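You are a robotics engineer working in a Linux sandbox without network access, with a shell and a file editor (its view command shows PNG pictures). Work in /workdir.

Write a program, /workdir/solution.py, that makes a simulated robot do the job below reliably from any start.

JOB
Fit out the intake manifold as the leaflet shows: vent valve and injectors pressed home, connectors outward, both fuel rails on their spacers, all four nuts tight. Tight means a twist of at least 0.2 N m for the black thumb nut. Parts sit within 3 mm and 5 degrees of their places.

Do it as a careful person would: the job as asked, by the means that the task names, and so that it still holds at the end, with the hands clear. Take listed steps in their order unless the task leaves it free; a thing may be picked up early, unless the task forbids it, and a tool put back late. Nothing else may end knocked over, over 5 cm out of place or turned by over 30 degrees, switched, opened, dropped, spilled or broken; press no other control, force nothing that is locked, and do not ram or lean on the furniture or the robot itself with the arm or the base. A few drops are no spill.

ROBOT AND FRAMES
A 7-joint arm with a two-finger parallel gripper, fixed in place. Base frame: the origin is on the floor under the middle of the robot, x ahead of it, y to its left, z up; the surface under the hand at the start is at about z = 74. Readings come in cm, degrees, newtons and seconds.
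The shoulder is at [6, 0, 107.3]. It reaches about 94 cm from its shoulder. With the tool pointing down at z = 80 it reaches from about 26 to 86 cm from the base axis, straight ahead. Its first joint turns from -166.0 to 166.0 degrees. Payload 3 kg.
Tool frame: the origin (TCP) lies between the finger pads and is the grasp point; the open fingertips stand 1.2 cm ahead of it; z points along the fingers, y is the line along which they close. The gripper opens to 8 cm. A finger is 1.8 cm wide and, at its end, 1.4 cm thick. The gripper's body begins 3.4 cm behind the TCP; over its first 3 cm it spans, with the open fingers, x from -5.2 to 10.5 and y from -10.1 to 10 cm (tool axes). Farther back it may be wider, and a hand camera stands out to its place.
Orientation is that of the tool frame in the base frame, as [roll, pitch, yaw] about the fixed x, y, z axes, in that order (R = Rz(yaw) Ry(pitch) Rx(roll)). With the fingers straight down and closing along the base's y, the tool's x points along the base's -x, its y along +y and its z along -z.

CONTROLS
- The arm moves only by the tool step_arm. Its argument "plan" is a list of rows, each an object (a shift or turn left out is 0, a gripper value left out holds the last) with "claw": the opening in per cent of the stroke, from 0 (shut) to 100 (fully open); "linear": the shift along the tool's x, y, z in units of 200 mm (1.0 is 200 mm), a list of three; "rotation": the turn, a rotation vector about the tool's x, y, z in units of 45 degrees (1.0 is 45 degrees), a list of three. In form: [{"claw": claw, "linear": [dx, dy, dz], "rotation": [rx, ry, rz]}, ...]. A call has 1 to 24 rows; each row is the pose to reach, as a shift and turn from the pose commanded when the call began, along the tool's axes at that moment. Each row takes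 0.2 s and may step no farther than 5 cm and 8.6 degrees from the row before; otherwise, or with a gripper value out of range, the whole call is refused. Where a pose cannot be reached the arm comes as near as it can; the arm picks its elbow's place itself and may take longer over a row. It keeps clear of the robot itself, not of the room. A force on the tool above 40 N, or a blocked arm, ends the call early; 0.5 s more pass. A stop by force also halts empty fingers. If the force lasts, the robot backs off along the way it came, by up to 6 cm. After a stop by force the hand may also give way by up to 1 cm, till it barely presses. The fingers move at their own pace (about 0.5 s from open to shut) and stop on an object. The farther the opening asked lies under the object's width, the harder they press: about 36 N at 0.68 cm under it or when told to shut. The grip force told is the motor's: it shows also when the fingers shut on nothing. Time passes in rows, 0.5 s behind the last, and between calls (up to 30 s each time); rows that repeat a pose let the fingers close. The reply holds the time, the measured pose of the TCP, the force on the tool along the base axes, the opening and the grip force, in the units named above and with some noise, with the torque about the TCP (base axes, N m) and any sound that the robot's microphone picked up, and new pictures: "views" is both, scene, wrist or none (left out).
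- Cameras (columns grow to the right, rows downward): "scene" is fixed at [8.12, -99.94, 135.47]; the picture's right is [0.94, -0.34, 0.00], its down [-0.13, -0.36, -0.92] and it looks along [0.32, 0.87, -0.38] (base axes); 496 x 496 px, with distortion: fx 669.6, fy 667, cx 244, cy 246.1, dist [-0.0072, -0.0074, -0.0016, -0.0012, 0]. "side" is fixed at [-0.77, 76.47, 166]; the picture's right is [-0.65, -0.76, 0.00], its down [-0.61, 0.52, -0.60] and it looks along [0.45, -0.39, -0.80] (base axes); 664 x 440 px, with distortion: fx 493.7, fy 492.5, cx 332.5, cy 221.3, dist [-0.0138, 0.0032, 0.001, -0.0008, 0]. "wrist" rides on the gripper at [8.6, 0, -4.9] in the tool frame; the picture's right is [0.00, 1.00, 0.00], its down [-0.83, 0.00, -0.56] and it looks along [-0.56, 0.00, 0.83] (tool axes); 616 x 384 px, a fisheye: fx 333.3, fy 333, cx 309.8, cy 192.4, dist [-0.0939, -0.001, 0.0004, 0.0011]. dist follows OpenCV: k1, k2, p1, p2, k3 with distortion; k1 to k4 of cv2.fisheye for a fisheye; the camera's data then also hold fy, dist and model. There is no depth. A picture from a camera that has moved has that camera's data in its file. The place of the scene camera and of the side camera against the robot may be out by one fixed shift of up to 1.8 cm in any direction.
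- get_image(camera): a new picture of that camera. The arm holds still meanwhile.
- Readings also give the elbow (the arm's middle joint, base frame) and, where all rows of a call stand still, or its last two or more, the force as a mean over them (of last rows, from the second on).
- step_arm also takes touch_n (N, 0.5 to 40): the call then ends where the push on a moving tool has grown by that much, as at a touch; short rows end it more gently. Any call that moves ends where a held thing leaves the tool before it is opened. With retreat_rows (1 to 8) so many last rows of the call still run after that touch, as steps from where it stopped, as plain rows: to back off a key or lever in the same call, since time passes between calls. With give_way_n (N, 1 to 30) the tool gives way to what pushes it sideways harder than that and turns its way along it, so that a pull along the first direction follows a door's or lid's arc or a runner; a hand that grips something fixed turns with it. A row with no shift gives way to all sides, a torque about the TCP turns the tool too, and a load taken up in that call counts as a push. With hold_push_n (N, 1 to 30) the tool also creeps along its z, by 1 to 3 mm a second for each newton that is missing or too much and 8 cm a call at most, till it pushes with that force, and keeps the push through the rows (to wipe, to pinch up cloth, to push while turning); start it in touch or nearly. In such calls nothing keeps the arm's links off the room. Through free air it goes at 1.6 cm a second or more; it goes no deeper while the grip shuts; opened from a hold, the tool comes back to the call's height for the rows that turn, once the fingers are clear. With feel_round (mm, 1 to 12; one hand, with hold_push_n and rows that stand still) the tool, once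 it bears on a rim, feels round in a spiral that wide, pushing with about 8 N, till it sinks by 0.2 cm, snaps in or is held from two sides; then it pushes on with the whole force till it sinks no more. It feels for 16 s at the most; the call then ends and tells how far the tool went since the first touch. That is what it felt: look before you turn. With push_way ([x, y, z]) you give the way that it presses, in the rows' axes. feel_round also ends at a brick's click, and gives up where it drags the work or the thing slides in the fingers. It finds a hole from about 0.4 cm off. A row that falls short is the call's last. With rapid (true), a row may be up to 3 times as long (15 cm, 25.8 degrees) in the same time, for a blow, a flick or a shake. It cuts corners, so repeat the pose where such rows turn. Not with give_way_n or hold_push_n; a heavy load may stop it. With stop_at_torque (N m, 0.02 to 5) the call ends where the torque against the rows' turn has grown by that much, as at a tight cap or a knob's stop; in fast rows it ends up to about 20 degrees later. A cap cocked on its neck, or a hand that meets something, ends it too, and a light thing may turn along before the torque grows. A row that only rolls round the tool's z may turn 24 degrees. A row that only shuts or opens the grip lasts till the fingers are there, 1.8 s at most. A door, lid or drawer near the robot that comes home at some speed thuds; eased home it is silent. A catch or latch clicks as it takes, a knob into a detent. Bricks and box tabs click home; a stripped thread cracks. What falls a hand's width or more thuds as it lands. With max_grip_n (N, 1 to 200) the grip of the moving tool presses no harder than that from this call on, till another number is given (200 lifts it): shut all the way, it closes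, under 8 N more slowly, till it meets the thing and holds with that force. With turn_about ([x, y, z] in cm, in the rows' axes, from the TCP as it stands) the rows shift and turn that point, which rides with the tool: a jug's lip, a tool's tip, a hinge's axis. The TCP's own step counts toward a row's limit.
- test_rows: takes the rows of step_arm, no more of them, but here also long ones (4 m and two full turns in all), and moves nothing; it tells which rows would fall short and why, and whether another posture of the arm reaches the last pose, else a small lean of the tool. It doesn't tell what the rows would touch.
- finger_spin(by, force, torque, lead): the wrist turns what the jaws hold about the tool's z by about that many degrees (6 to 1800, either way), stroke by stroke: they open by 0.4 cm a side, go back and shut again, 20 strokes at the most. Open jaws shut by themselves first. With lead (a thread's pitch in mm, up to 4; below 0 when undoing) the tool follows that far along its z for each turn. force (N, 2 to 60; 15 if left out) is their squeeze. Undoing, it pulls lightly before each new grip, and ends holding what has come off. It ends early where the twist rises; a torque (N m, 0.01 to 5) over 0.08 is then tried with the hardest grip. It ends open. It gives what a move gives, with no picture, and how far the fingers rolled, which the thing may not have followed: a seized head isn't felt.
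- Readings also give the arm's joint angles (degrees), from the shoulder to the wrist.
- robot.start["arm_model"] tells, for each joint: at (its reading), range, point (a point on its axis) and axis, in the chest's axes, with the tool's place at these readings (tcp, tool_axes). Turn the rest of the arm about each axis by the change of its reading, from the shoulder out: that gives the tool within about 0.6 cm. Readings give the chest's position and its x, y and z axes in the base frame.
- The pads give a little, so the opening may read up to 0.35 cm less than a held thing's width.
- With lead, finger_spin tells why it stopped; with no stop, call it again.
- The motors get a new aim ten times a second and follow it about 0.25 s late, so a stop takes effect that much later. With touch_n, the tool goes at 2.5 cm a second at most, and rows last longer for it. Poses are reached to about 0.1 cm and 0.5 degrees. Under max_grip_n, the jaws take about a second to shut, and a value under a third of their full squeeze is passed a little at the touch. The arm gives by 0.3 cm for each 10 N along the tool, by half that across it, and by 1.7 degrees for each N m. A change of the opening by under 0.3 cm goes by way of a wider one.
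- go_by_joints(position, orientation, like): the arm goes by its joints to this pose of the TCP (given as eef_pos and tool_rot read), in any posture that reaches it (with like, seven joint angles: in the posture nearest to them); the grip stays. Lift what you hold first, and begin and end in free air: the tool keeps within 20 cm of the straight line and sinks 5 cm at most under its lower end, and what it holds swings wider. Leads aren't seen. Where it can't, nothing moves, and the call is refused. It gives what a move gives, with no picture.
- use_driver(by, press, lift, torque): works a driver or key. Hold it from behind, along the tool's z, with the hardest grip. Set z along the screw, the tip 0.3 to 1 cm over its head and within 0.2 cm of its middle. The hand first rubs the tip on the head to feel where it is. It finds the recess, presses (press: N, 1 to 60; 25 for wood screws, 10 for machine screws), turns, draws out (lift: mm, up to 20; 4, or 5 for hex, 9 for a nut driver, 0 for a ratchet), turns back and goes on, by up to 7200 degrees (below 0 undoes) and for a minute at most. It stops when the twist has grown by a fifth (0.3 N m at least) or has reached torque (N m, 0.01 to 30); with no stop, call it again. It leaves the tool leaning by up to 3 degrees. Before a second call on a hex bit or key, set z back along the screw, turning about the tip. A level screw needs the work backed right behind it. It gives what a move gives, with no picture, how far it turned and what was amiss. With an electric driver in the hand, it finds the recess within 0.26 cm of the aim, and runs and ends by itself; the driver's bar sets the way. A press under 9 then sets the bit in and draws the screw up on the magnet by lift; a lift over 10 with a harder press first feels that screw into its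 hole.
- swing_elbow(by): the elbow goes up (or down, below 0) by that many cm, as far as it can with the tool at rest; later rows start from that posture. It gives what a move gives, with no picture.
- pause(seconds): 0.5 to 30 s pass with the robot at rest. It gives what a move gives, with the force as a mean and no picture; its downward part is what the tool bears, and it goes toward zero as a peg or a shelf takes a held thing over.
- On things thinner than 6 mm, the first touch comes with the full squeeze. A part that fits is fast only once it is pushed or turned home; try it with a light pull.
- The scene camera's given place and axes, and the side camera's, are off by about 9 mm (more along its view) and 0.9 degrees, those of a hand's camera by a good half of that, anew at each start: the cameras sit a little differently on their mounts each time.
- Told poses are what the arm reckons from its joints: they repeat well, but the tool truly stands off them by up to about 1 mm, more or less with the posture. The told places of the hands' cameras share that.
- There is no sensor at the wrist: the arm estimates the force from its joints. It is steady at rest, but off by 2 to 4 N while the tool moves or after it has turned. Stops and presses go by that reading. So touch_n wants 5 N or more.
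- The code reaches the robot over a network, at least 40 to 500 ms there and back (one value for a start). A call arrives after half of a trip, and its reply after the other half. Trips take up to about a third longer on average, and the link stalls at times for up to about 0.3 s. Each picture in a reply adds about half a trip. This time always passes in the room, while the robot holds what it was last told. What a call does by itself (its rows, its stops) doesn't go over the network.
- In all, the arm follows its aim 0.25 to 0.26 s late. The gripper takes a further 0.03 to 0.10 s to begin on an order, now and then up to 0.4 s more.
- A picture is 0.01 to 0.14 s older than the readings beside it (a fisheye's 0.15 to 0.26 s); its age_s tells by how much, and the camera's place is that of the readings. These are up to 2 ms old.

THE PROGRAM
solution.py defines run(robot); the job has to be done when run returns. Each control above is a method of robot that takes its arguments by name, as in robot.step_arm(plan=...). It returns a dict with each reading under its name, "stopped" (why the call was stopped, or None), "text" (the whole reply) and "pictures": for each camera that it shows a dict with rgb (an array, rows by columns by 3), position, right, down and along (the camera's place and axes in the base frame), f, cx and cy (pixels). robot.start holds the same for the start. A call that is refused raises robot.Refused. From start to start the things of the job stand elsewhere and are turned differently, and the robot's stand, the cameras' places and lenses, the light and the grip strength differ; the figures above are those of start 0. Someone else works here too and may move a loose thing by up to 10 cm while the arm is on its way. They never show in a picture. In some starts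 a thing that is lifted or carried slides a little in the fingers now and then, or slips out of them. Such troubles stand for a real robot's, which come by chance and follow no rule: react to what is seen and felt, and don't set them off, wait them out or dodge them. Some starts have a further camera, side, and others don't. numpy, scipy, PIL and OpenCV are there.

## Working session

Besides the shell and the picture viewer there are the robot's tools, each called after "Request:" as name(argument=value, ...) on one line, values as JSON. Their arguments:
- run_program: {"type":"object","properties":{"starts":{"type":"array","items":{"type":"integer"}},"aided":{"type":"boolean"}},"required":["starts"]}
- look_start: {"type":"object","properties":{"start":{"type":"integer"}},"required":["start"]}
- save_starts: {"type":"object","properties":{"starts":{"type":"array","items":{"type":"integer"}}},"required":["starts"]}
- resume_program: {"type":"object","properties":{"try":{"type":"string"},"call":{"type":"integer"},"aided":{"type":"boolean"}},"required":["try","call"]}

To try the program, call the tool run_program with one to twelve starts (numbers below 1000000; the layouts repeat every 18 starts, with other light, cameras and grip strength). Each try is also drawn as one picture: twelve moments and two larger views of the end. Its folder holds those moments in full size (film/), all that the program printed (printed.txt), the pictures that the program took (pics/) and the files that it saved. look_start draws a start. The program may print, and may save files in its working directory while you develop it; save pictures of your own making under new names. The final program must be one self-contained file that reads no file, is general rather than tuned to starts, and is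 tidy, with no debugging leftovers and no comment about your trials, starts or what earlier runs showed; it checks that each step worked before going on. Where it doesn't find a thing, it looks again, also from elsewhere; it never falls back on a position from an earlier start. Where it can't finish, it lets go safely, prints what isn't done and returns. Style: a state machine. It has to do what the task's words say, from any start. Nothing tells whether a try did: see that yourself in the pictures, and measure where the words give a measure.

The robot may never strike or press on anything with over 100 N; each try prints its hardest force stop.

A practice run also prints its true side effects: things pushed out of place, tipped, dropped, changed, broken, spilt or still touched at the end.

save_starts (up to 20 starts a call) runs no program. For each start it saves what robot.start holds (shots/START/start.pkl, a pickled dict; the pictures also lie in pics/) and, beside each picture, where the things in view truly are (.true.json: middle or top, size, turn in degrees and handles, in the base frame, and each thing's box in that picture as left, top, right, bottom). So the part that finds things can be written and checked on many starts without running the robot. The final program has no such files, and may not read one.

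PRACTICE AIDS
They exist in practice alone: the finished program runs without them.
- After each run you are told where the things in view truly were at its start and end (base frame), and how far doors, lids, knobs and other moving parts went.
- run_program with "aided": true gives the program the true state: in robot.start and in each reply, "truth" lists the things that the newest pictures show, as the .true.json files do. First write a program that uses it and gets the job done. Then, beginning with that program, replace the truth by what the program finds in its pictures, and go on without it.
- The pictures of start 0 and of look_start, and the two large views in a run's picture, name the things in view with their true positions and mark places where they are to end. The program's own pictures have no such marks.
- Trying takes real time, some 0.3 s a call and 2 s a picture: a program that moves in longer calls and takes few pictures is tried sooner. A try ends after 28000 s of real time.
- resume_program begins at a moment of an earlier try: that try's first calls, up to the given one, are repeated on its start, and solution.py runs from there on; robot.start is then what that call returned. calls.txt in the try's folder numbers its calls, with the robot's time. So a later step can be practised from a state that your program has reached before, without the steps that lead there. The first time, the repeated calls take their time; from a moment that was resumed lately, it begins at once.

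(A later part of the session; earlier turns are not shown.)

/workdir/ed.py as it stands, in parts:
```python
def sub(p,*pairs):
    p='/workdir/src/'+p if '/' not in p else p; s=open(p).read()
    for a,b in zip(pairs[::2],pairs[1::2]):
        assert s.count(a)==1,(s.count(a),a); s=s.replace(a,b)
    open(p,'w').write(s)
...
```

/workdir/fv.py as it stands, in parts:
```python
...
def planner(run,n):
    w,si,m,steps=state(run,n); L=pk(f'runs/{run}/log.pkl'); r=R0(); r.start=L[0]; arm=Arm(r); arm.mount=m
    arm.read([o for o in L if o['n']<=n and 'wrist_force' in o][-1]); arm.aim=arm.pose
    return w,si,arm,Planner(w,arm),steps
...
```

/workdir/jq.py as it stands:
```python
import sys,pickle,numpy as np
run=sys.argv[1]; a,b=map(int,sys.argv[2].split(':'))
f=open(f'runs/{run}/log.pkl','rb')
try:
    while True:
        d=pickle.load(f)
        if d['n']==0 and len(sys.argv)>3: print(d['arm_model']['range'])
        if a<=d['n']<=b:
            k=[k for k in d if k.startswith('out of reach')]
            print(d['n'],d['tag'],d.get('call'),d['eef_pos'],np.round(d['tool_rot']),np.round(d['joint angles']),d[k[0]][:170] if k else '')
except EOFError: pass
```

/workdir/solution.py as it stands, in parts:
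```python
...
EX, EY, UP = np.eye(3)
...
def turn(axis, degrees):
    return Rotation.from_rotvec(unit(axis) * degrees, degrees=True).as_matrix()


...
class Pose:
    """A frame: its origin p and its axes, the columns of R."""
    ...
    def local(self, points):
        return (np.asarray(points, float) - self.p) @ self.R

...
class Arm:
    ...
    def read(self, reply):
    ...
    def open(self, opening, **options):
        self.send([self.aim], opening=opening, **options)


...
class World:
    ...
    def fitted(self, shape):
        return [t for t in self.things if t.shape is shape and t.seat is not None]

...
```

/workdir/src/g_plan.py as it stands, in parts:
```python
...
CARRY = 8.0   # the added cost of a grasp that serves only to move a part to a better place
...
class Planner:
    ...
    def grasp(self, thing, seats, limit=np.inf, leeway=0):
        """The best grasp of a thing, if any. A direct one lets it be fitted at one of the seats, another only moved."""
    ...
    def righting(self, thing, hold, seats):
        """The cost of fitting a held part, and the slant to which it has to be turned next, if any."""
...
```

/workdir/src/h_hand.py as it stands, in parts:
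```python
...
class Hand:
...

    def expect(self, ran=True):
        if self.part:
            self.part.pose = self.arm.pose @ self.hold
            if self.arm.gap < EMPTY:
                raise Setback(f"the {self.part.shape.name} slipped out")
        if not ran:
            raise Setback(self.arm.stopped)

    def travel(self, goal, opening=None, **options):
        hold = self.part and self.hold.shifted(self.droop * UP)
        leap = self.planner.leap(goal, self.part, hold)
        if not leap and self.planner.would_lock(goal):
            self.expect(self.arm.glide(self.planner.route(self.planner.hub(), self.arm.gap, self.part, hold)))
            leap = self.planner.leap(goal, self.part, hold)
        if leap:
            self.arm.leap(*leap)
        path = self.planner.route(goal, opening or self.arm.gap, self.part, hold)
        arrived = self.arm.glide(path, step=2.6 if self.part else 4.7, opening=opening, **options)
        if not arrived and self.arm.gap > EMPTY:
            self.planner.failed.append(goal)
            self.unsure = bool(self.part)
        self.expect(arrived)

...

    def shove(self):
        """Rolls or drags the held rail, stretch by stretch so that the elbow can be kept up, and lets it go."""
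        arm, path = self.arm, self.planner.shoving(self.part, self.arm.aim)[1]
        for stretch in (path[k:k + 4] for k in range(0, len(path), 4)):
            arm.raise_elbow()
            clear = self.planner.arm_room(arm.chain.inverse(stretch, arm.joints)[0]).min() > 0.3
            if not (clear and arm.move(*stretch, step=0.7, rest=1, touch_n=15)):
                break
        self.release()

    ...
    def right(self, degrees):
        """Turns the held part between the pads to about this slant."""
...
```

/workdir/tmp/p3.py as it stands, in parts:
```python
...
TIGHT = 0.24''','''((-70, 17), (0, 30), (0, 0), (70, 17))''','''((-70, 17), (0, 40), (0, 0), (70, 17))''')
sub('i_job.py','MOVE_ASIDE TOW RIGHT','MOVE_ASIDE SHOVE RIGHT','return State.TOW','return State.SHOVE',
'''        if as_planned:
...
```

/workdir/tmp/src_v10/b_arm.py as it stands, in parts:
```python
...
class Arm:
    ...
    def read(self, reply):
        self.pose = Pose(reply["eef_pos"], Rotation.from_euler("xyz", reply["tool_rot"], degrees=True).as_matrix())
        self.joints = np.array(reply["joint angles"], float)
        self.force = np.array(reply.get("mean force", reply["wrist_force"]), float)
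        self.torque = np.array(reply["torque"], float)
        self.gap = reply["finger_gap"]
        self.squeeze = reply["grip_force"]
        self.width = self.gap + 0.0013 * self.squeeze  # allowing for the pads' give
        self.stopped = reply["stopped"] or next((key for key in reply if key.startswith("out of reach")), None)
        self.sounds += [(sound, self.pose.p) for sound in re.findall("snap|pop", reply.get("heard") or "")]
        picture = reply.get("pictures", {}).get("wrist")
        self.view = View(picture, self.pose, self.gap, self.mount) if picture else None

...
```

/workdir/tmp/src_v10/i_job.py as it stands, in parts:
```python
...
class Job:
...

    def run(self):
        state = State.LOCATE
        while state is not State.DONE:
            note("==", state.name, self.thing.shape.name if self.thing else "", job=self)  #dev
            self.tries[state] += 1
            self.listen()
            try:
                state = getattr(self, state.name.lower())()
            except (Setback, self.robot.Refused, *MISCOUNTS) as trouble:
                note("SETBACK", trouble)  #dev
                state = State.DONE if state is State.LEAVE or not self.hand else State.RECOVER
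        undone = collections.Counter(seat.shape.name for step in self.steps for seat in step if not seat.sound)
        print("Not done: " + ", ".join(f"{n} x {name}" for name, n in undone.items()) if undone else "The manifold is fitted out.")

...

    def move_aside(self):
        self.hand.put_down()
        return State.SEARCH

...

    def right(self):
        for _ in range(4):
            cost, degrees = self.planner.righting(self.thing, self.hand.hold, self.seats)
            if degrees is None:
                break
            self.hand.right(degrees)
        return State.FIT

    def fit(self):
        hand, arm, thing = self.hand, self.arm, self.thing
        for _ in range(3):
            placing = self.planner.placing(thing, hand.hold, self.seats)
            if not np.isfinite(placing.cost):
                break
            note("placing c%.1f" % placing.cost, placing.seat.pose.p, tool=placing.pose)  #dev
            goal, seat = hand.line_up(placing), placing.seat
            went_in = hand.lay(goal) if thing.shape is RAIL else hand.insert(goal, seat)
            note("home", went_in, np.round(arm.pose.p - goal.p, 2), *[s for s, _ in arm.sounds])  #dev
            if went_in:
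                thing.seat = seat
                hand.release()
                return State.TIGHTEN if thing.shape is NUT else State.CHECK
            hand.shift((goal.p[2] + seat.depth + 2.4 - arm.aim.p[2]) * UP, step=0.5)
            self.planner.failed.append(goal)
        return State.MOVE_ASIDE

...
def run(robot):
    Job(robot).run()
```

```bash
cd /workdir && sed -n 143p runs/038_start197/log.txt | cut -c180-700; python3 ls.py 038_start197 452:464 v | cut -c1-170; echo; python3 ls.py 038_start198 473:502 v | cut -c1-170; python3 jq.py 038_start198 478:483; echo; python3 ls.py 038_start204 500:530 v | cut -c1-170;  python3 jq.py 038_start204 508:517
```

```text
4] gap=1.81/41 stopped in row 4: the force on the tool passed its limit at 43 N (the  {'the tool went since the first touch': [0.07, 0.04, -0.07], 'heard': 'snap'}

  #452 11P p=[36.26 18.74 92.72] F=[-.4 .2 .9] gap=8.00/0
  #453 10P p=[43.5 23.15 92.59] F=[-1.2 .2 -.4] gap=8.00/0
check .69 [.04 -.08 -.12] [-.3 .3 .3] at [-16.8 -11. 8.2] t0 TRUE [.02 -.06 -.02] t0 y-89.0/90
== CHOOSE injector t=1222
== PICK fuel rail t=1222
  #454 19P p=[73.06 -28.15 88.71] F=[-.9 1.6 -.3] gap=8.00/0
  #455 10P p=[73.26 -5.66 88.67] F=[-.9 -.7 .1] gap=8.00/0
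  #456 16P p=[69.15 -17.51 82.99] F=[-.2 2.0 1.1] gap=3.59/0
confirm 3 .79 [.07 .01] at [21. 20.6 1.2] t0 TRUE [-.08 -.05 .07] t0 y-91.0/89
grasp c1.5 w2.3/3.6 True [21.6 19.4 2.] h0 p0 r9
  #457 4 p=[69.09 -17.45 83.0] F=[.0 1.9 .7] gap=3.59/0
  #458 15 {touch_n: 7} p=[70.31 -17.48 76.03] F=[-.7 -.1 -.1] gap=3.59/0
  #459 1 {max_grip_n: 3} p=[70.3 -17.48 76.07] F=[-1.0 .2 .4] gap=2.44/6
  #460 1 {max_grip_n: 200} p=[70.27 -17.47 76.14] F=[-.4 -.6 .0] gap=2.18/41 row 1: the force on the tool passed its limit at 40 N (the
  #461 4 p=[70.28 -17.49 79.1] F=[.1 .5 -4.1] gap=2.18/41
== RIGHT fuel rail t=1242
== FIT fuel rail t=1242
placing c0.2 [. 10.2 10.4] [-.6 10.3 12.5] h179 p0 r0
  #462 24 p=[68.91 3.86 92.87] F=[.2 -.6 -4.8] gap=2.18/41
  #463 9 p=[61.26 4.61 91.22] F=[-.5 -2.1 -5.3] gap=2.18/41
  #464 5P p=[61.25 4.54 89.72] F=[.0 -1.6 -3.3] gap=2.18/41
hold .71 [.56 .1 .29] slant -.1 [.19 .15] at [.1 9. 15.] t0 TRUE [.07 -.12 .15] t0 y90.0/-90
line up [.02 .01 -.] [.2 .15]


  #473 10P p=[53.51 11.51 97.82] F=[-.4 -3.2 2.7] gap=7.96/0
check .85 [-.07 .04 -.21] [-.5 . .1] at [-.1 9.1 11.4] t1 TRUE [.06 -.02 -.13] t0 y90.0/-90
== CHOOSE fuel rail t=1243
== PICK nut t=1243
  #474 13P p=[33.2 14.37 82.85] F=[-1.6 -4.4 1.9] gap=3.95/0
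confirm 3 .70 [.13 40.28] at [9.7 -16.7 .8] t0
grasp c1.9 w2.6/4.0 True [9.7 -16.7 1.8] h89 p-9 r0
  #475 go_by_joints p=[33.06 14.28 82.8] F=[-1.3 -4.7 -.5] gap=3.95/0
  #476 4 p=[33.02 14.19 82.82] F=[-1.2 -4.2 .2] gap=3.95/0
  #477 15 {touch_n: 7} p=[34.28 14.25 75.91] F=[1.4 1.6 2.7] gap=3.95/0
  #478 1 {max_grip_n: 3} p=[34.28 14.25 75.92] F=[1.5 1.7 2.7] gap=2.58/3
  #479 1 {max_grip_n: 200} p=[34.28 14.25 75.92] F=[1.3 1.8 2.7] gap=2.51/25
  #480 4 p=[34.31 14.22 78.9] F=[2.2 -.6 .3] gap=2.51/24
== RIGHT nut t=1261
== FIT nut t=1261
placing c0.2 [11.18 -7.8 12.8] [11.2 -7.8 14.7] h45 p-9 r0
  #481 14 p=[34.21 14.26 82.08] F=[3.2 .6 1.7] gap=2.51/25 row 3: the arm was blocked (arm near the robots body); the
SETBACK stopped in row 3: the arm was blocked (arm near the robot's body); the commanded pose is now the measured one
== RECOVER nut t=1264
  #482 1 {max_grip_n: 200} p=[34.19 14.26 82.06] F=[2.2 .8 1.4] gap=2.51/24
  #483 3 p=[34.12 14.24 84.06] F=[1.5 1.3 2.0] gap=2.51/24
== MOVE_ASIDE nut t=1269
  #484 24 p=[55.34 -3.88 84.09] F=[1.4 1.0 1.6] gap=2.51/24
  #485 13 p=[74.97 -12.14 78.91] F=[2.3 2.2 .1] gap=2.51/24
  #486 10 {touch_n: 6} p=[74.97 -12.1 76.03] F=[-.3 -.7 1.7] gap=2.51/24
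  #487 1 p=[74.97 -12.09 76.04] F=[-.3 -.9 2.0] gap=4.01/0
  #488 4 p=[74.02 -12.09 81.38] F=[-.7 .2 1.2] gap=4.01/0
== SEARCH nut t=1284
  #489 go_by_joints p=[74.76 -11.04 94.83] F=[-.8 -3.0 1.9] gap=4.01/0
  #490 5P p=[74.78 -10.93 94.67] F=[-1.3 -3.9 .7] gap=8.00/0
  #491 go_by_joints p=[74.38 -13.03 94.75] F=[-1.7 1.8 -.6] gap=8.00/0
  #492 5P p=[74.39 -13.04 94.77] F=[-2.0 1.9 -.1] gap=8.00/0
== CHOOSE nut t=1294
== PICK nut t=1294
  #493 11P p=[55.45 -6.19 83.58] F=[-.9 2.5 -.1] gap=4.01/0
confirm 3 .87 [.08 13.19] at [30.2 4.4 1.6] t0 TRUE [-.06 -.04 .04] t0 y177.0/-25
grasp c0.0 w2.6/4.0 True [30.2 4.4 2.6] h180 p0 r0
  #494 4 p=[55.36 -6.19 83.56] F=[-.2 3.1 -.9] gap=4.01/0
  #495 15 {touch_n: 7} p=[55.41 -6.2 76.58] F=[-1.2 -.4 1.5] gap=4.01/0
  #496 1 {max_grip_n: 3} p=[55.41 -6.2 76.58] F=[-1.1 -.4 1.3] gap=2.58/5
  #497 1 {max_grip_n: 200} p=[55.4 -6.2 76.57] F=[-1.0 -.5 1.4] gap=2.53/25
  #498 4 p=[55.44 -6.2 79.56] F=[-1.6 -1.1 1.1] gap=2.51/25
== RIGHT nut t=1308
== FIT nut t=1308
placing c0.0 [11.18 7.8 12.8] [11.1 7.8 14.6] h-170 p0 r0
  #499 19 p=[58.93 12.86 92.5] F=[-1.7 -1.2 .2] gap=2.49/24
  #500 5P p=[58.88 12.85 91.04] F=[-.2 -.7 -.3] gap=2.49/24
hold .69 [-.1 -. .6] slant 51.4 [1.27 52.83] at [11.8 8. 15.7] t51 TRUE [-.71 -.03 .32] t1 y-174.0/3
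line up [-.01 -.04 -.01] [.73 50.94]
SETBACK the nut has shifted in the fingers
== RECOVER nut t=1316
  #501 1 {max_grip_n: 200} p=[58.88 12.85 91.04] F=[-.1 -.9 -.3] gap=2.49/24
  #502 3 p=[58.88 12.85 93.0] F=[-.7 -.9 -2.4] gap=2.49/24
== MOVE_ASIDE nut t=1318
478 PICK step_arm [34.28, 14.25, 75.92] [180.  10. 180.] [ -26.   24.   36.  156. -112.   15.  118.] 
479 PICK step_arm [34.28, 14.25, 75.92] [180.  10. 180.] [ -26.   24.   36.  156. -112.   15.  118.] 
480 PICK step_arm [34.31, 14.22, 78.9] [180.  10. 180.] [ -26.   15.   36.  160. -101.   10.  109.] 
481 FIT step_arm [34.21, 14.26, 82.08] [180.  10. 180.] [-27.   3.  39. 167. -74.   4.  86.] 
482 RECOVER step_arm [34.19, 14.26, 82.06] [180.  10. 180.] [-27.   3.  39. 167. -74.   4.  86.] 
483 RECOVER step_arm [34.12, 14.24, 84.06] [180.  10. 180.] [ 68.  -7. -54. 170. -62.   8.  74.] 


  #500 go_by_joints p=[23.3 -11.65 97.77] F=[1.3 -.7 .4] gap=7.99/0
  #501 9P p=[23.36 -11.65 80.43] F=[.4 -.3 .6] gap=3.99/0
confirm 3 .79 [.03 5.35] at [20.3 -17.7 .8] t1 TRUE [.01 -.08 .03] t0 y-52.0/-26
grasp c4.0 w2.6/4.0 True [20.3 -17.7 2.] h0 p49 r0
  #502 4 p=[23.36 -11.65 80.44] F=[.7 -.5 .9] gap=3.99/0
  #503 15 {touch_n: 7} p=[23.33 -6.29 75.94] F=[-1.1 -.3 .1] gap=3.99/0
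  #504 1 {max_grip_n: 3} p=[23.29 -6.28 75.93] F=[-.5 .0 .0] gap=2.56/4
  #505 1 {max_grip_n: 200} p=[23.3 -6.29 75.93] F=[-.4 -.1 -.1] gap=2.49/31
  #506 4 p=[23.3 -6.24 79.0] F=[.0 -.2 -1.4] gap=2.49/32
== RIGHT nut t=1478
== FIT nut t=1478
placing c2.1 [11.18 -7.8 12.8] [11.2 -7.8 14.8] h86 p50 r0
  #507 24 p=[38.47 2.86 90.57] F=[-.4 .1 .2] gap=2.49/32
  #508 5 p=[33.1 2.89 92.63] F=[.1 -.4 .2] gap=2.49/32
  #509 5P p=[33.16 2.87 91.1] F=[-.4 .0 -.3] gap=2.49/32
hold .73 [-.03 .05 .09] slant -51.0 [.1 .37] at [11.1 -7.9 16.] t0 TRUE [-. -.02 .03] t1 y34.0/60
line up [. . .] [.11 .33]
  #510 3 p=[33.24 2.82 90.73] F=[.1 .2 .0] gap=2.49/32
line err [.01 .03 .02] [.12 .11 .06]
  #511 10 {touch_n: 5} p=[33.26 2.83 89.52] F=[-.8 -.6 .4] gap=2.49/32
home True [.03 .04 .81]
  #512 1 p=[33.26 2.83 89.52] F=[-1.0 -.6 .7] gap=3.39/0
  #513 4 p=[37.53 2.48 93.03] F=[-.5 -.4 -.1] gap=3.39/0
== TIGHTEN nut t=1498
  #514 12 p=[33.14 2.9 91.14] F=[-1.6 .8 .0] gap=3.89/0
  #515 6 {touch_n: 7} p=[33.16 2.89 89.92] F=[1.6 -.6 .3] gap=3.89/0 {out of reach approached as far as the arm can: "row 4 (row 4: the arm would meet the robots body; s
SETBACK out of reach, approached as far as the arm can
== RECOVER nut t=1505
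  #516 3 p=[33.13 2.84 93.9] F=[.7 .3 .2] gap=3.89/0
== CHECK nut t=1506
  #517 go_by_joints p=[35.55 -.46 97.98] F=[.5 -.1 -1.5] gap=3.89/0
  #518 5P p=[35.6 -.47 97.94] F=[.9 -.4 -2.4] gap=7.99/0
  #519 go_by_joints p=[37.56 3.31 97.95] F=[1.1 -.1 .6] gap=7.99/0
  #520 5P p=[37.55 3.31 97.85] F=[.7 -.1 .5] gap=7.99/0
check .69 [-.01 .03 .52] [.8 .4 -.] at [11.2 -7.8 14.2] t1 TRUE [. -.05 -.06] t0 y34.0/90
== TIGHTEN nut t=1520
  #521 9 p=[33.15 2.88 91.14] F=[.6 -1.1 .0] gap=3.90/0
  #522 6 {touch_n: 7} p=[33.2 2.89 88.61] F=[.1 .9 .8] gap=3.90/0
  #523 1 {max_grip_n: 3} p=[33.19 2.84 88.61] F=[.4 -1.1 .8] gap=2.54/4
  #524 1 {max_grip_n: 200} p=[33.2 2.85 88.61] F=[.3 1.3 .6] gap=3.84/0
  #525 2 p=[33.19 2.84 88.61] F=[.3 1.5 .6] gap=3.84/0
  #526 finger_spin {by: 1800 force: 15 torque: .23 lead: 1.0} p=[33.17 2.83 88.4] F=[.8 .7 -1.2] gap=3.92/0 {fingers rolled: 594.0 strokes: 10}
spun False 594.0 None [-.02 -.02 -.23]
  #527 1 {max_grip_n: 200} p=[33.17 2.83 88.4] F=[.8 .8 -1.2] gap=3.92/0
  #528 2 p=[33.22 2.85 88.63] F=[-.1 .9 -1.8] gap=3.92/0
  #529 finger_spin {by: 1800 force: 15 torque: .23 lead: 1.0} p=[33.18 2.87 88.39] F=[-.6 .0 -.4] gap=3.92/0 {fingers rolled: 673.0 strokes: 10}
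spun False 673.0 None [-.01 .02 -.24]
  #530 1 {max_grip_n: 200} p=[33.18 2.87 88.39] F=[-.6 .1 -.2] gap=3.92/0
508 FIT step_arm [33.1, 2.89, 92.63] [180. -51. 177.] [-26.   1.  29. 144.   5.  86.   4.] 
509 FIT step_arm [33.16, 2.87, 91.1] [180. -51. 176.] [-26.   3.  28. 144.   4.  84.   4.] 
510 FIT step_arm [33.24, 2.82, 90.73] [180. -51. 177.] [-26.   4.  28. 144.   4.  84.   4.] 
511 FIT step_arm [33.26, 2.83, 89.52] [180. -51. 177.] [-26.   6.  28. 144.   3.  82.   5.] 
512 FIT step_arm [33.26, 2.83, 89.52] [180. -51. 177.] [-26.   6.  28. 144.   3.  82.   5.] 
513 FIT step_arm [37.53, 2.48, 93.03] [180. -51. 177.] [-26.   7.  28. 135.   2.  89.   6.] 
514 TIGHTEN step_arm [33.14, 2.9, 91.14] [180.   0. 180.] [ 49. -51. -59. 174. -55.  54.  43.] 
515 TIGHTEN step_arm [33.16, 2.89, 89.92] [180.   0. 180.] [ 52. -49. -63. 174. -59.  52.  45.] row 4 (row 4: the arm would meet the robot's body; short by 0.8 cm and 0.0 degrees)
516 RECOVER step_arm [33.13, 2.84, 93.9] [180.   0. 180.] [ 49. -57. -56. 172. -52.  62.  42.] 
517 CHECK go_by_joints [35.55, -0.46, 97.98] [180.  11. -54.] [  -4.  -35.   -1.  165.    9.   57. -136.] 
```

```bash
cd /workdir && ./build.sh final && cat src/a_geom.py && sed -n 1,119p src/c_shapes.py
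```

```text
2296 solution.py
"""Fits out the intake manifold: vent valve, injectors, spacers, fuel rails, thumb nuts.

Lengths are in cm and forces in newtons. A state machine (see Job) takes one part at a
time through finding, picking, righting, fitting and checking, by the wrist camera.
"""
import collections
import contextlib
import enum
import functools
import itertools
import re

import cv2
import numpy as np
from scipy.ndimage import maximum_filter
from scipy.optimize import least_squares
from scipy.spatial.transform import Rotation

# --------------------------------------------------------------------------- geometry

EX, EY, UP = np.eye(3)


def norm(v):
    return np.sqrt(np.einsum("...i,...i", v, v))


def unit(v):
    v = np.asarray(v, float)
    return v / (norm(v)[..., None] + 1e-12)


def turn(axis, degrees):
    return Rotation.from_rotvec(unit(axis) * degrees, degrees=True).as_matrix()


def rotvec(R):
    """Rotation vector, in degrees."""
    return Rotation.from_matrix(R).as_rotvec(degrees=True)


def angle(a, b):
    return np.degrees(np.arccos(np.clip(np.sum(unit(a) * unit(b), -1), -1, 1)))


def swing(a, b):
    """The shortest turn that takes direction a to direction b."""
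    axis = np.cross(a, b)
    return turn(axis if norm(axis) > 1e-9 else np.cross(a, [0.6, 0.7, 0.4]), angle(a, b))


def heading(v):
    return np.degrees(np.arctan2(v[..., 1], v[..., 0]))


def wrap(degrees):
    return (degrees + 180) % 360 - 180


def level(v):
    return np.asarray(v, float) * [1, 1, 0]


def ramp(x, zero, one):
    return np.clip((x - zero) / (one - zero), 0, 1)


def first(item):
    return item[0]


def leading(flags):
    """How many flags are set before the first that is not."""
    return np.r_[flags, False].argmin()


def best_of(scored, count=None):
    return sorted(scored, key=first, reverse=True)[:count]


def circle(n):
    a = np.arange(n) * 2 * np.pi / n
    return np.c_[np.cos(a), np.sin(a), np.zeros(n)]


def sphere(n):
    z, a = 1 - (np.arange(n) + 0.5) * 2 / n, 2.39996 * np.arange(n)
    return np.c_[np.sqrt(1 - z * z) * np.cos(a), np.sqrt(1 - z * z) * np.sin(a), z]


def hand_down(yaw):
    """Fingers straight down, the camera looking toward the heading yaw."""
    return turn(UP, yaw) @ np.diag([-1.0, 1.0, -1.0])


class Pose:
    """A frame: its origin p and its axes, the columns of R."""

    def __init__(self, p=(0, 0, 0), R=np.eye(3)):
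        self.p, self.R = np.array(p, float), np.array(R, float)

    def __matmul__(self, other):
        return Pose(self.p + self.R @ other.p, self.R @ other.R)

    def __call__(self, points):
        return np.asarray(points, float) @ self.R.T + self.p

    def local(self, points):
        return (np.asarray(points, float) - self.p) @ self.R

    def inverse(self):
        return Pose(-self.p @ self.R, self.R.T)

    def shifted(self, by):
        return Pose(self.p + by, self.R)

    def turned(self, R, about):
        return Pose(about + R @ (self.p - about), R @ self.R)

    def toward(self, other, share):
        step = Rotation.from_rotvec(rotvec(self.R.T @ other.R) * share, degrees=True)
        return Pose(self.p + share * (other.p - self.p), self.R @ step.as_matrix())

    def apart(self, other):
        """Distance and angle to another pose."""
        return norm(other.p - self.p), norm(rotvec(self.R.T @ other.R))

    @property
    def axis(self):
        return self.R[:, 2]


def stack(poses):
    return np.reshape([o.p for o in poses], (-1, 3)), np.reshape([o.R for o in poses], (-1, 3, 3))


# ----------------------------------------------------------------------------- camera

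CAMERA = Pose([8.6, 0, -4.8], Rotation.from_matrix(
    [[0, -0.8266, -0.5628], [1, 0, 0], [0, -0.5628, 0.8266]]).as_matrix())


class View:
    """A picture of the wrist camera. mount is the camera's true pose in its told one."""

    def __init__(self, picture, tool, gap, mount):
        self.rgb = np.ascontiguousarray(picture["rgb"], np.uint8)
        self.smooth = cv2.GaussianBlur(self.rgb, (0, 0), 0.8)
        axes = np.c_[picture["right"], picture["down"], picture["along"]]
        self.told = Pose(picture["position"], Rotation.from_matrix(axes).as_matrix())
        self.tool = tool
        self.focal = np.array([picture["f"], picture.get("fy", picture["f"])])
        self.centre = np.array([picture["cx"], picture["cy"]])
        self.dist = np.array(picture["dist"], float)
        self.gap = gap
        self.remount(mount)

    def remount(self, mount):
        self.pose = self.told @ mount

    def stretch(self, theta):
        t, k = theta * theta, self.dist
        return 1 + t * (k[0] + t * (k[1] + t * (k[2] + t * k[3])))

    def project(self, points):
        c = self.pose.local(points)
        r = np.hypot(c[..., 0], c[..., 1]) + 1e-9
        theta = np.minimum(np.arctan2(r, c[..., 2]), 1.6)
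        return c[..., :2] * (theta * self.stretch(theta) / r)[..., None] * self.focal + self.centre

    def ray(self, pixels):
        xy = (np.asarray(pixels, float) - self.centre) / self.focal
        theta = r = norm(xy) + 1e-9
        for _ in range(12):
            theta = r / self.stretch(theta)
        rays = np.concatenate([xy * (np.sin(theta) / r)[..., None], np.cos(theta)[..., None]], -1)
        return rays @ self.pose.R.T

    def at_height(self, pixels, z):
        rays = self.ray(pixels)
        return self.pose.p + rays * ((z - self.pose.p[2]) / np.minimum(rays[..., 2], -1e-3))[..., None]

    def holds(self, pixels):
        """Which pixels lie inside the picture and the lens's circle."""
        size = np.array(self.rgb.shape[1::-1])
        return np.all((pixels > 4) & (pixels < size - 5), -1) & (norm(pixels - self.centre) < 0.5 * size[0])

    def sample(self, pixels, smooth=False):
        """Colours at these pixels (an array of any shape); black outside the picture."""
        pixels = np.asarray(pixels, np.float32)
        flat = pixels.reshape(-1, 2)
        grid = np.resize(flat, (len(flat) // 256 + 1, 256, 2))
        got = np.float32(cv2.remap(self.smooth if smooth else self.rgb, grid, None, cv2.INTER_LINEAR))
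        return got.reshape(-1, 3)[:len(flat)].reshape(pixels.shape[:-1] + (3,))


def viewpoint(target, distance, yaw, lean):
    """Tool pose whose camera faces target, leaning from the vertical toward the heading yaw."""
    R = turn(UP, yaw) @ turn(EY, -lean) @ np.array([[0.0, 1, 0], [1, 0, 0], [0, 0, -1]])
    return Pose(target - distance * R[:, 2], R) @ CAMERA.inverse()


# ----------------------------------------------------------------------------- shapes

YELLOW, BRASS, RED, BLUE, GREEN, BLACK, METAL, BRIGHT, WOOD, PAPER, MAT, OTHER = range(12)


def evidence(rgb):
    """How much balanced colours look like each of the materials above, from 0 to 1."""
    r, g, b = np.moveaxis(rgb, -1, 0)
    top, least = np.maximum(np.maximum(r, g), b) + 10, np.minimum(np.minimum(r, g), b)
    warm, teal, gold = (r - b) / top, (g - r) / top, (g - b) / top
    tint = np.maximum(abs(warm), abs(teal))
    return np.stack([
        ramp(gold, 0.22, 0.42) * ramp(teal, 0.12, 0),
        ramp(gold, 0.14, 0.26) * ramp(warm, -0.02, 0.1) * ramp(teal, -0.45, -0.3),
        ramp(teal, -0.3, -0.55) * ramp(gold, 0.3, 0.15),
        ramp(gold, -0.1, -0.28) * ramp(warm, -0.25, -0.45),
        ramp(gold, 0.1, 0.22) * ramp(teal, 0.1, 0.25),
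        ramp(top, 130, 90) * ramp(tint, 0.26, 0.15),
        ramp(top, 60, 130) * ramp(tint, 0.28, 0.12),
        ramp(least, 40, 280),
        ramp(least, 80, 120) * ramp(warm, 0.04, 0.1) * ramp(gold, 0.3, 0.2),
        ramp(least, 80, 130) * ramp(tint, 0.22, 0.12),
        ramp(teal, 0.14, 0.24) * ramp(abs(gold), 0.2, 0.12),
        0 * top], -1)


class Shape:
    """A thing's outside, made of turned outlines and blocks.

    turned: (x, y, [(radius, z, material up to here), ...]), from the foot round to the top
    blocks: (middle, half sizes, material)
    rods:   (middle, half length, radius), the bulk of the turned parts for keeping clear
    """

    def __init__(self, name, turned=(), blocks=(), rods=(), key=OTHER, rests=(), grain=0.25):
        self.name, self.key, self.grain = name, key, grain
        self.round = not blocks
        self.bands = np.array([(x, y, *a[:2], b[0], b[1] + 1e-3 * (a[1] == b[1]), b[2])
                               for x, y, line in turned for a, b in zip(line, line[1:])]).reshape(-1, 7)
        self.blocks = np.array([(*middle, *half, material) for middle, half, material in blocks]).reshape(-1, 7)
        self.solids = np.array([(*middle, *half, 0) for middle, half, _ in blocks]
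                               + [(*middle, 0, 0, half, radius) for middle, half, radius in rods])
        self.boxes = np.c_[self.solids[:, :3], self.solids[:, 3:6] + self.solids[:, 6:] * [1, 1, 0]]
        self.rims, self.skin = [], []
        for band in self.bands:
            self.cover_band(*band)
        for block in self.blocks:
            self.cover_block(block[:3], block[3:6], block[6])
        self.rims, self.skin = np.unique(np.round(self.rims, 2), axis=0), np.array(self.skin)
        self.points = self.rims[:, :3]
        self.middle = (self.points.min(0) + self.points.max(0)) / 2
        self.height, self.radius = self.points[:, 2].max(), self.points[:, 0].max()
        self.core = self.middle * UP
        marked = self.skin[self.skin[:, 6] == key, :3]
        self.mark = marked.mean(0) if len(marked) else self.middle
        self.rests = [np.eye(3), *rests]

    def cover_band(self, x, y, r0, z0, r1, z1, material):
        for r, z in ((r0, z0), (r1, z1)):
            self.rims += [(x + r * c, y + r * s, z, -s, c, 0) for c, s, _ in circle(4 * int(1.6 * r / self.grain + 1)) if r]
        length = np.hypot(r1 - r0, z1 - z0)
        count = int(length * (r0 + r1) * np.pi / (2 * self.grain) ** 2) + 1
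        for k in range(count):
            t, c, s = (k + 0.5) / count, np.cos(2.4 * len(self.skin)), np.sin(2.4 * len(self.skin))
            r, out = r0 + t * (r1 - r0), (z1 - z0) / length
            self.skin.append((x + r * c, y + r * s, z0 + t * (z1 - z0), out * c, out * s, (r0 - r1) / length, material))

    def cover_block(self, middle, half, material):
        def steps(size, pitch):
            count = int(2 * size / pitch) + 1
            return ((np.arange(count) + 0.5) / count * 2 - 1) * size

        for k in range(3):
            (a, b, c), (ha, hb, hc) = np.roll(np.eye(3), k, 0), np.roll(half, k)
            for side in (-1, 1):
                self.rims += [(*(middle + t * a + side * hb * b + other * hc * c), *a)
                              for other in (-1, 1) for t in steps(ha, min(self.grain, ha / 2))]
                self.skin += [(*(middle + side * ha * a + s * b + t * c), *(side * a), material)
                              for s in steps(hb, 2.2 * self.grain) for t in steps(hc, 2.2 * self.grain)]

    def aspects(self):
        """Some points of the skin, directions all round, and how much each point tells when seen from each."""
        skin, ways = self.skin[::len(self.skin) // 130 + 1], sphere(200)
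        share = np.bincount(skin[:, 6].astype(int))[skin[:, 6].astype(int)]
        shown = [self.cast(eye, unit(skin[:, :3] - eye))[0] > norm(skin[:, :3] - eye) - 0.1 for eye in self.middle + 40 * ways]
        return skin, ways, shown * ramp(ways @ skin[:, 3:6].T, 0.1, 0.7) / np.sqrt(share)

    def outline(self, eye):
        """Points, with directions, on all rims and on the flanks of turned parts as seen from eye."""
        found = [self.rims]
        for x, y, r0, z0, r1, z1, _ in self.bands:
            away = eye[:2] - (x, y)
            share = (r0 + (r1 - r0) * (eye[2] - z0) / (z1 - z0)) / (norm(away) + 1e-9)
            count = int(abs(z1 - z0) / self.grain + 0.7)
            if abs(share) < 1 and count:
                t = (np.arange(count)[:, None] + 0.5) / count
                for a in np.arctan2(away[1], away[0]) + np.arccos(share) * np.array([-1, 1]):
                    foot, top = (np.array([x + r * np.cos(a), y + r * np.sin(a), z]) for r, z in ((r0, z0), (r1, z1)))
                    found.append(np.c_[foot + t * (top - foot), np.tile(unit(top - foot), (count, 1))])
        found = np.concatenate(found)
        return found[:, :3], found[:, 3:]

    def cast(self, eye, rays):
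        """How far each ray goes until it meets the shape, and which material it meets."""
        x, y, r0, z0, r1, z1, material = self.bands.T
        dx, dy, dz = rays.T[:, :, None]
        slope = (r1 - r0) / (z1 - z0)
        radius, x, y = r0 + slope * (eye[2] - z0), eye[0] - x, eye[1] - y
        a, b = dx ** 2 + dy ** 2 - (slope * dz) ** 2 + 1e-12, x * dx + y * dy - radius * slope * dz
        square = b * b - a * (x * x + y * y - radius ** 2)
        depths = [np.full((len(rays), 1), 1e5)]
        for sign in (-1, 1):
            t = (sign * np.sqrt(np.maximum(square, 0)) - b) / a
            z = eye[2] + t * dz
            depths.append(np.where((square > 0) & (t > 0) & ((z - z0) * (z - z1) <= 0), t, np.inf))
        depths.append(enter_boxes(eye - self.blocks[:, :3], rays[:, None], self.blocks[:, 3:6]))
        depths = np.concatenate(depths, 1)
        return depths.min(1), np.r_[OTHER, material, material, self.blocks[:, 6]].astype(int)[depths.argmin(1)]
```

```bash
cd /workdir && sed -n '1,/^class Surveyor/p' src/f_survey.py; python3 -m pyflakes solution.py 2>&1 | head; grep -n "note(\|#dev\|truth\|open(" solution.py | grep -v "arm.open\|def open"; awk 'length>140' solution.py | wc -l; awk '{print length}' solution.py | sort -n | tail -3
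```

```text
# ----------------------------------------------------------------------------- survey

BENCH_HEIGHT = 74.0  # only roughly; it is measured together with the manifold
WANTED = {INJECTOR: 8, VALVE: 1, SPACER: 4, NUT: 4, RAIL: 2}


def bores(view, centre, half, cell):
    """Places about centre, at its height, that look like a dark bore in a bright rim, and how much; best first."""
    steps = np.arange(-half, half, cell)
    points = centre + steps[:, None] * EX + steps[:, None, None] * EY
    rgb = view.sample(view.project(points))
    grey = cv2.GaussianBlur(rgb.min(2), (0, 0), 0.12 / cell)
    hole = cv2.GaussianBlur(rgb.max(2), (0, 0), 0.2 / cell)
    rim = np.sort([np.roll(grey, np.round(way[:2] * 0.95 / cell).astype(int), (0, 1)) for way in circle(12)], 0)[2]
    likeness = (rim - hole) / (rim + hole + 30) * (norm(points - centre) < half - 1)
    peaks = (likeness == maximum_filter(likeness, int(1.8 / cell))) & (likeness > 0.1)
    order = np.argsort(-likeness[peaks])
    return points[peaks][order], likeness[peaks][order]


def find_manifold(view):
    """The manifold's frame, roughly, from the pattern of its ports, and how many of them show."""
    eye, height = view.pose.p, BENCH_HEIGHT + PORTS[0, 2]
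    spots = (bores(view, view.at_height(view.centre, height), 60, 0.2)[0][:45] - eye) @ [1, 1j, 0]
    model, count, best = PORTS @ [1, 1j, 0], 0, None
    for (a, b), (i, j) in itertools.product(itertools.permutations(spots, 2), ((0, 6), (1, 7), (2, 4), (3, 5), (0, 3))):
        factor = (b - a) / (model[j] - model[i])
        if abs(abs(factor) - 1) < 0.15:
            gaps = abs((a + factor * (model - model[i]))[:, None] - spots)
            score = np.sum(np.maximum(0, 1 - gaps.min(1) ** 2))
            if score > count:
                count, best = score, gaps
    if count < 4.6:
        return None, 0
    seen = best.min(1) < 1
    factor, shift = np.polyfit(model[seen], spots[best.argmin(1)[seen]], 1)
    origin = eye + np.array([shift.real, shift.imag, height - eye[2]]) / abs(factor) - PORTS[0, 2] * UP
    frames = [Pose(origin, turn(UP, np.degrees(np.angle(factor)) + half)) for half in (0, 180)]
    vents = [bores(view, frame(VENT), 2, 0.1)[1].max(initial=0) for frame in frames]
    return frames[np.argmax(vents)], count * (max(vents) > 0.2)


def align(frame, views):
    """A first joint estimate of the manifold's frame and the camera's mount, from the bores."""
    places, x = np.r_[PORTS, [VENT]], np.zeros(10)

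    def settle(x):
        mount = Pose(x[4:7], turn(x[7:], norm(x[7:])))
        for view in views:
            view.remount(mount)
        return Pose(frame.p + x[:3], turn(UP, x[3]) @ frame.R), mount

    def misses(x):
        points = settle(x)[0](places)
        return np.concatenate([view.project(points[k]) - pixel for view, k, pixel in sightings] + [x / 3])

    for half in (3.5, 2.0):
        sightings = []
        for view, (k, point) in itertools.product(views, enumerate(settle(x)[0](places))):
            if view.holds(view.project(point)) and angle(view.pose.p - point, UP) < 50:
                sightings += [(view, k, view.project(spot)) for spot in bores(view, point, half, 0.08)[0][:1]]
        x = least_squares(misses, x, loss="soft_l1", f_scale=0.5, max_nfev=25).x
    return settle(x)


class Chart:
    """The bench from above, at some height over it, as the evidence of all pictures for each material."""

    CELL, HALF = 0.5, 75

    def __init__(self, sight, views, height):
        steps = np.arange(-self.HALF, self.HALF + 0.1, self.CELL)
        self.frame = sight.world.frame
        points = self.frame(height * UP + steps[:, None] * EX + steps[:, None, None] * EY).reshape(-1, 3)
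        total, weight = np.zeros((len(points), OTHER + 1), np.float32), np.zeros(len(points), np.float32)
        for view in views:
            seen = sight.world.shows(view, points)
            share = (40 / norm(view.pose.p - points[seen])) ** 8
            total[seen] += share[:, None] * sight.materials(view, points[seen])
            weight[seen] += share
        self.looks = (total / (weight[:, None] + 1e-9)).reshape(len(steps), len(steps), -1)
        self.known = (weight > 0).reshape(len(steps), len(steps)).astype(np.float32)
        mat = cv2.morphologyEx(np.uint8(self.looks[..., MAT] > 0.6), cv2.MORPH_OPEN, np.ones((3, 3)))
        hull = cv2.convexHull(max(cv2.findContours(mat, cv2.RETR_EXTERNAL, cv2.CHAIN_APPROX_SIMPLE)[0], key=cv2.contourArea))
        self.known *= cv2.fillConvexPoly(0 * mat, hull, 1)
        self.outline = self.frame(np.c_[hull[:, 0] * self.CELL - self.HALF, np.zeros(len(hull))])[:, :2].astype(np.float32)

    def blank(self, points):
        """Takes the area about these points out of later searches."""
        cells = np.int32((self.frame.local(points)[:, :2] + self.HALF) / self.CELL)
        cv2.fillConvexPoly(self.known, cv2.convexHull(cells), 0)

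    def rectangles(self, material, size):
        """Poses of the likeliest patches of this material and size."""
        middle, found = (self.HALF / self.CELL,) * 2, []
        layers = np.dstack([self.looks[..., material] * self.known, self.known])
        inner = 2 * np.int32(np.array(size) / self.CELL / 2) + 1
        for yaw in range(0, 180, 3):
            turned = cv2.warpAffine(layers, cv2.getRotationMatrix2D(middle, yaw, 1), layers.shape[:2])
            inside, whole = (cv2.boxFilter(turned, -1, tuple(k.tolist()), normalize=False) for k in (inner, inner + 6))
            rim, area = whole - inside, np.prod(inner + 6) - np.prod(inner)
            score = np.minimum(inside[..., 0] / (0.7 * inside[..., 1] + 0.3 * np.prod(inner)), 0.95) \
                * ((rim[..., 1] - rim[..., 0]) / (0.7 * rim[..., 1] + 0.3 * area)) ** 2
            for row, column in np.argwhere((score == cv2.dilate(score, np.ones((15, 15)))) & (score > 0.03 + 0.5 * score.max()))[:20]:
                place = turn(UP, yaw) @ [column * self.CELL - self.HALF, row * self.CELL - self.HALF, 0]
                found.append((score[row, column], self.frame @ Pose(place, turn(UP, yaw))))
        kept = []
        for _, pose in best_of(found):
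            if all(norm(pose.p - other.p) > 0.4 * max(size) for other in kept):
                kept.append(pose)
        return kept[:4]


class Surveyor:
python3.13: No module named pyflakes
3
141
141
141
```

```bash
cd /workdir && awk 'length>140{print FILENAME": "$0}' src/*.py | grep -v '#dev$'; python3 - <<'E'
import ast,re,collections
src=open('solution.py').read(); t=ast.parse(src)
words=collections.Counter(re.findall(r'\w+',src))
for n in ast.walk(t):
    if isinstance(n,(ast.FunctionDef,ast.ClassDef)) and words[n.name]<2 and words[n.name.upper()]<1: print('unused def',n.name)
    if isinstance(n,ast.Name) and isinstance(n.ctx,ast.Store) and words[n.id]<2: print('unused',n.id)
    if isinstance(n,ast.Attribute) and isinstance(n.ctx,ast.Store):
        if not any(isinstance(m,ast.Attribute) and m.attr==n.attr and isinstance(m.ctx,ast.Load) for m in ast.walk(t)): print('attr never read',n.attr)
for f in ast.walk(t):
    if isinstance(f,ast.FunctionDef):
        st={n.id for n in ast.walk(f) if isinstance(n,ast.Name) and isinstance(n.ctx,ast.Store)}|{a.arg for a in f.args.args}
        ld={n.id for n in ast.walk(f) if isinstance(n,ast.Name) and isinstance(n.ctx,ast.Load)}
        if st-ld-{'_','self'}: print(f.name,st-ld-{'_','self'})
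for c in ast.walk(t):
    if isinstance(c,ast.ClassDef) and c.name in('Job','Hand'):
        print(c.name,[f.name for f in c.body if isinstance(f,ast.FunctionDef) and not ast.get_docstring(f)])
E
grep -n -i "start\b\|trial\|run \|earlier" solution.py | grep '#\|"""' | head
```

```text
src/f_survey.py:                 points = points[np.any(abs(thing.pose.local(points) - thing.shape.middle) > np.ptp(thing.shape.points, axis=0) / 2 + 1.5, 1)]
src/g_plan.py:                         best = min(best, grasp._replace(cost=grasp.cost + verdicts[key], direct=direct and verdicts[key] < CARRY), key=first)
src/h_hand.py:             groups = [[home @ Pose(rise * UP, turn(UP, yaw)) for rise in (0, 0.6, 1.2)] for yaw in range(0, 360, 360 if shape.round else 15)]
unused def __matmul__
unused def __call__
attr never read torque
right {'cost'}
Hand ['__init__', 'expect', 'travel', 'shift', 'look', 'lift', 'feel_in']
Job ['__init__', 'run', 'home', 'move_aside', 'shove', 'right', 'fit', 'tighten', 'adjust']
```

```bash
cd /workdir && python3 - <<'E'
from ed import *
sub('f_survey.py','''                points = points[np.any(abs(thing.pose.local(points) - thing.shape.middle) > np.ptp(thing.shape.points, axis=0) / 2 + 1.5, 1)]
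''','''                half = np.ptp(thing.shape.points, axis=0) / 2 + 1.5
                points = points[np.any(abs(thing.pose.local(points) - thing.shape.middle) > half, 1)]
''')
sub('g_plan.py','''                        best = min(best, grasp._replace(cost=grasp.cost + verdicts[key], direct=direct and verdicts[key] < CARRY), key=first)
''','''                        grasp = grasp._replace(cost=grasp.cost + verdicts[key], direct=direct and verdicts[key] < CARRY)
                        best = min(best, grasp, key=first)
''')
sub('h_hand.py','''            groups = [[home @ Pose(rise * UP, turn(UP, yaw)) for rise in (0, 0.6, 1.2)] for yaw in range(0, 360, 360 if shape.round else 15)]
''','''            groups = [[home @ Pose(rise * UP, turn(UP, yaw)) for rise in (0, 0.6, 1.2)]
                      for yaw in range(0, 360, 360 if shape.round else 15)]
''','''    def expect(self, ran=True):
''','''    def expect(self, ran=True):
        """Makes sure that the part is still held and that the last move ran."""
''','''    def travel(self, goal, opening=None, **options):
''','''    def travel(self, goal, opening=None, **options):
        """Goes to goal by a clear path, untwisting the arm on the way if need be."""
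''')
sub('b_arm.py','''        self.torque = np.array(reply["torque"], float)
''','')
sub('i_job.py','''            cost, degrees = self.planner.righting(self.thing, self.hand.hold, self.seats)
''','''            degrees = self.planner.righting(self.thing, self.hand.hold, self.seats)[1]
''','''    def move_aside(self):
''','''    def move_aside(self):
        """Sets the part down where it can be taken better."""
''','''    def shove(self):
''','''    def shove(self):
        """Brings a rail that cannot be lifted as it lies into a better place."""
''','''    def right(self):
''','''    def right(self):
        """Turns the part between the pads until it hangs so that it can be fitted."""
''','''    def fit(self):
''','''    def fit(self):
        """Puts the part in its seat, and lets go only once it is in."""
''','''    def run(self):
''','''    def run(self):
        """Goes from state to state; any setback leads to RECOVER. Prints the outcome."""
''')
E
grep -n "\.torque" ex/*.py *.py | grep -v solution | head -3; ./build.sh final && cp solution.py tmp/final_v1.py
```

```text
ex/e1.py:6:        arm.send([arm.aim]*3,look=True); hand.see_hold(10); print(t,'h',np.round(arm.pose.p-goal.p,2),np.round(rotvec(arm.pose.R@goal.R.T),2),arm.force,arm.torque,arm.sounds)
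ex/e10.py:7:        def tq(): return round(float(arm.torque@arm.pose.axis),2)
ex/e2.py:6:        arm.send([arm.aim]*3,look=True); hand.see_hold(10); print(t,'h',np.round(arm.pose.p-goal.p,2),np.round(rotvec(arm.pose.R@goal.R.T),2),arm.force,arm.torque,arm.sounds)
2305 solution.py
```

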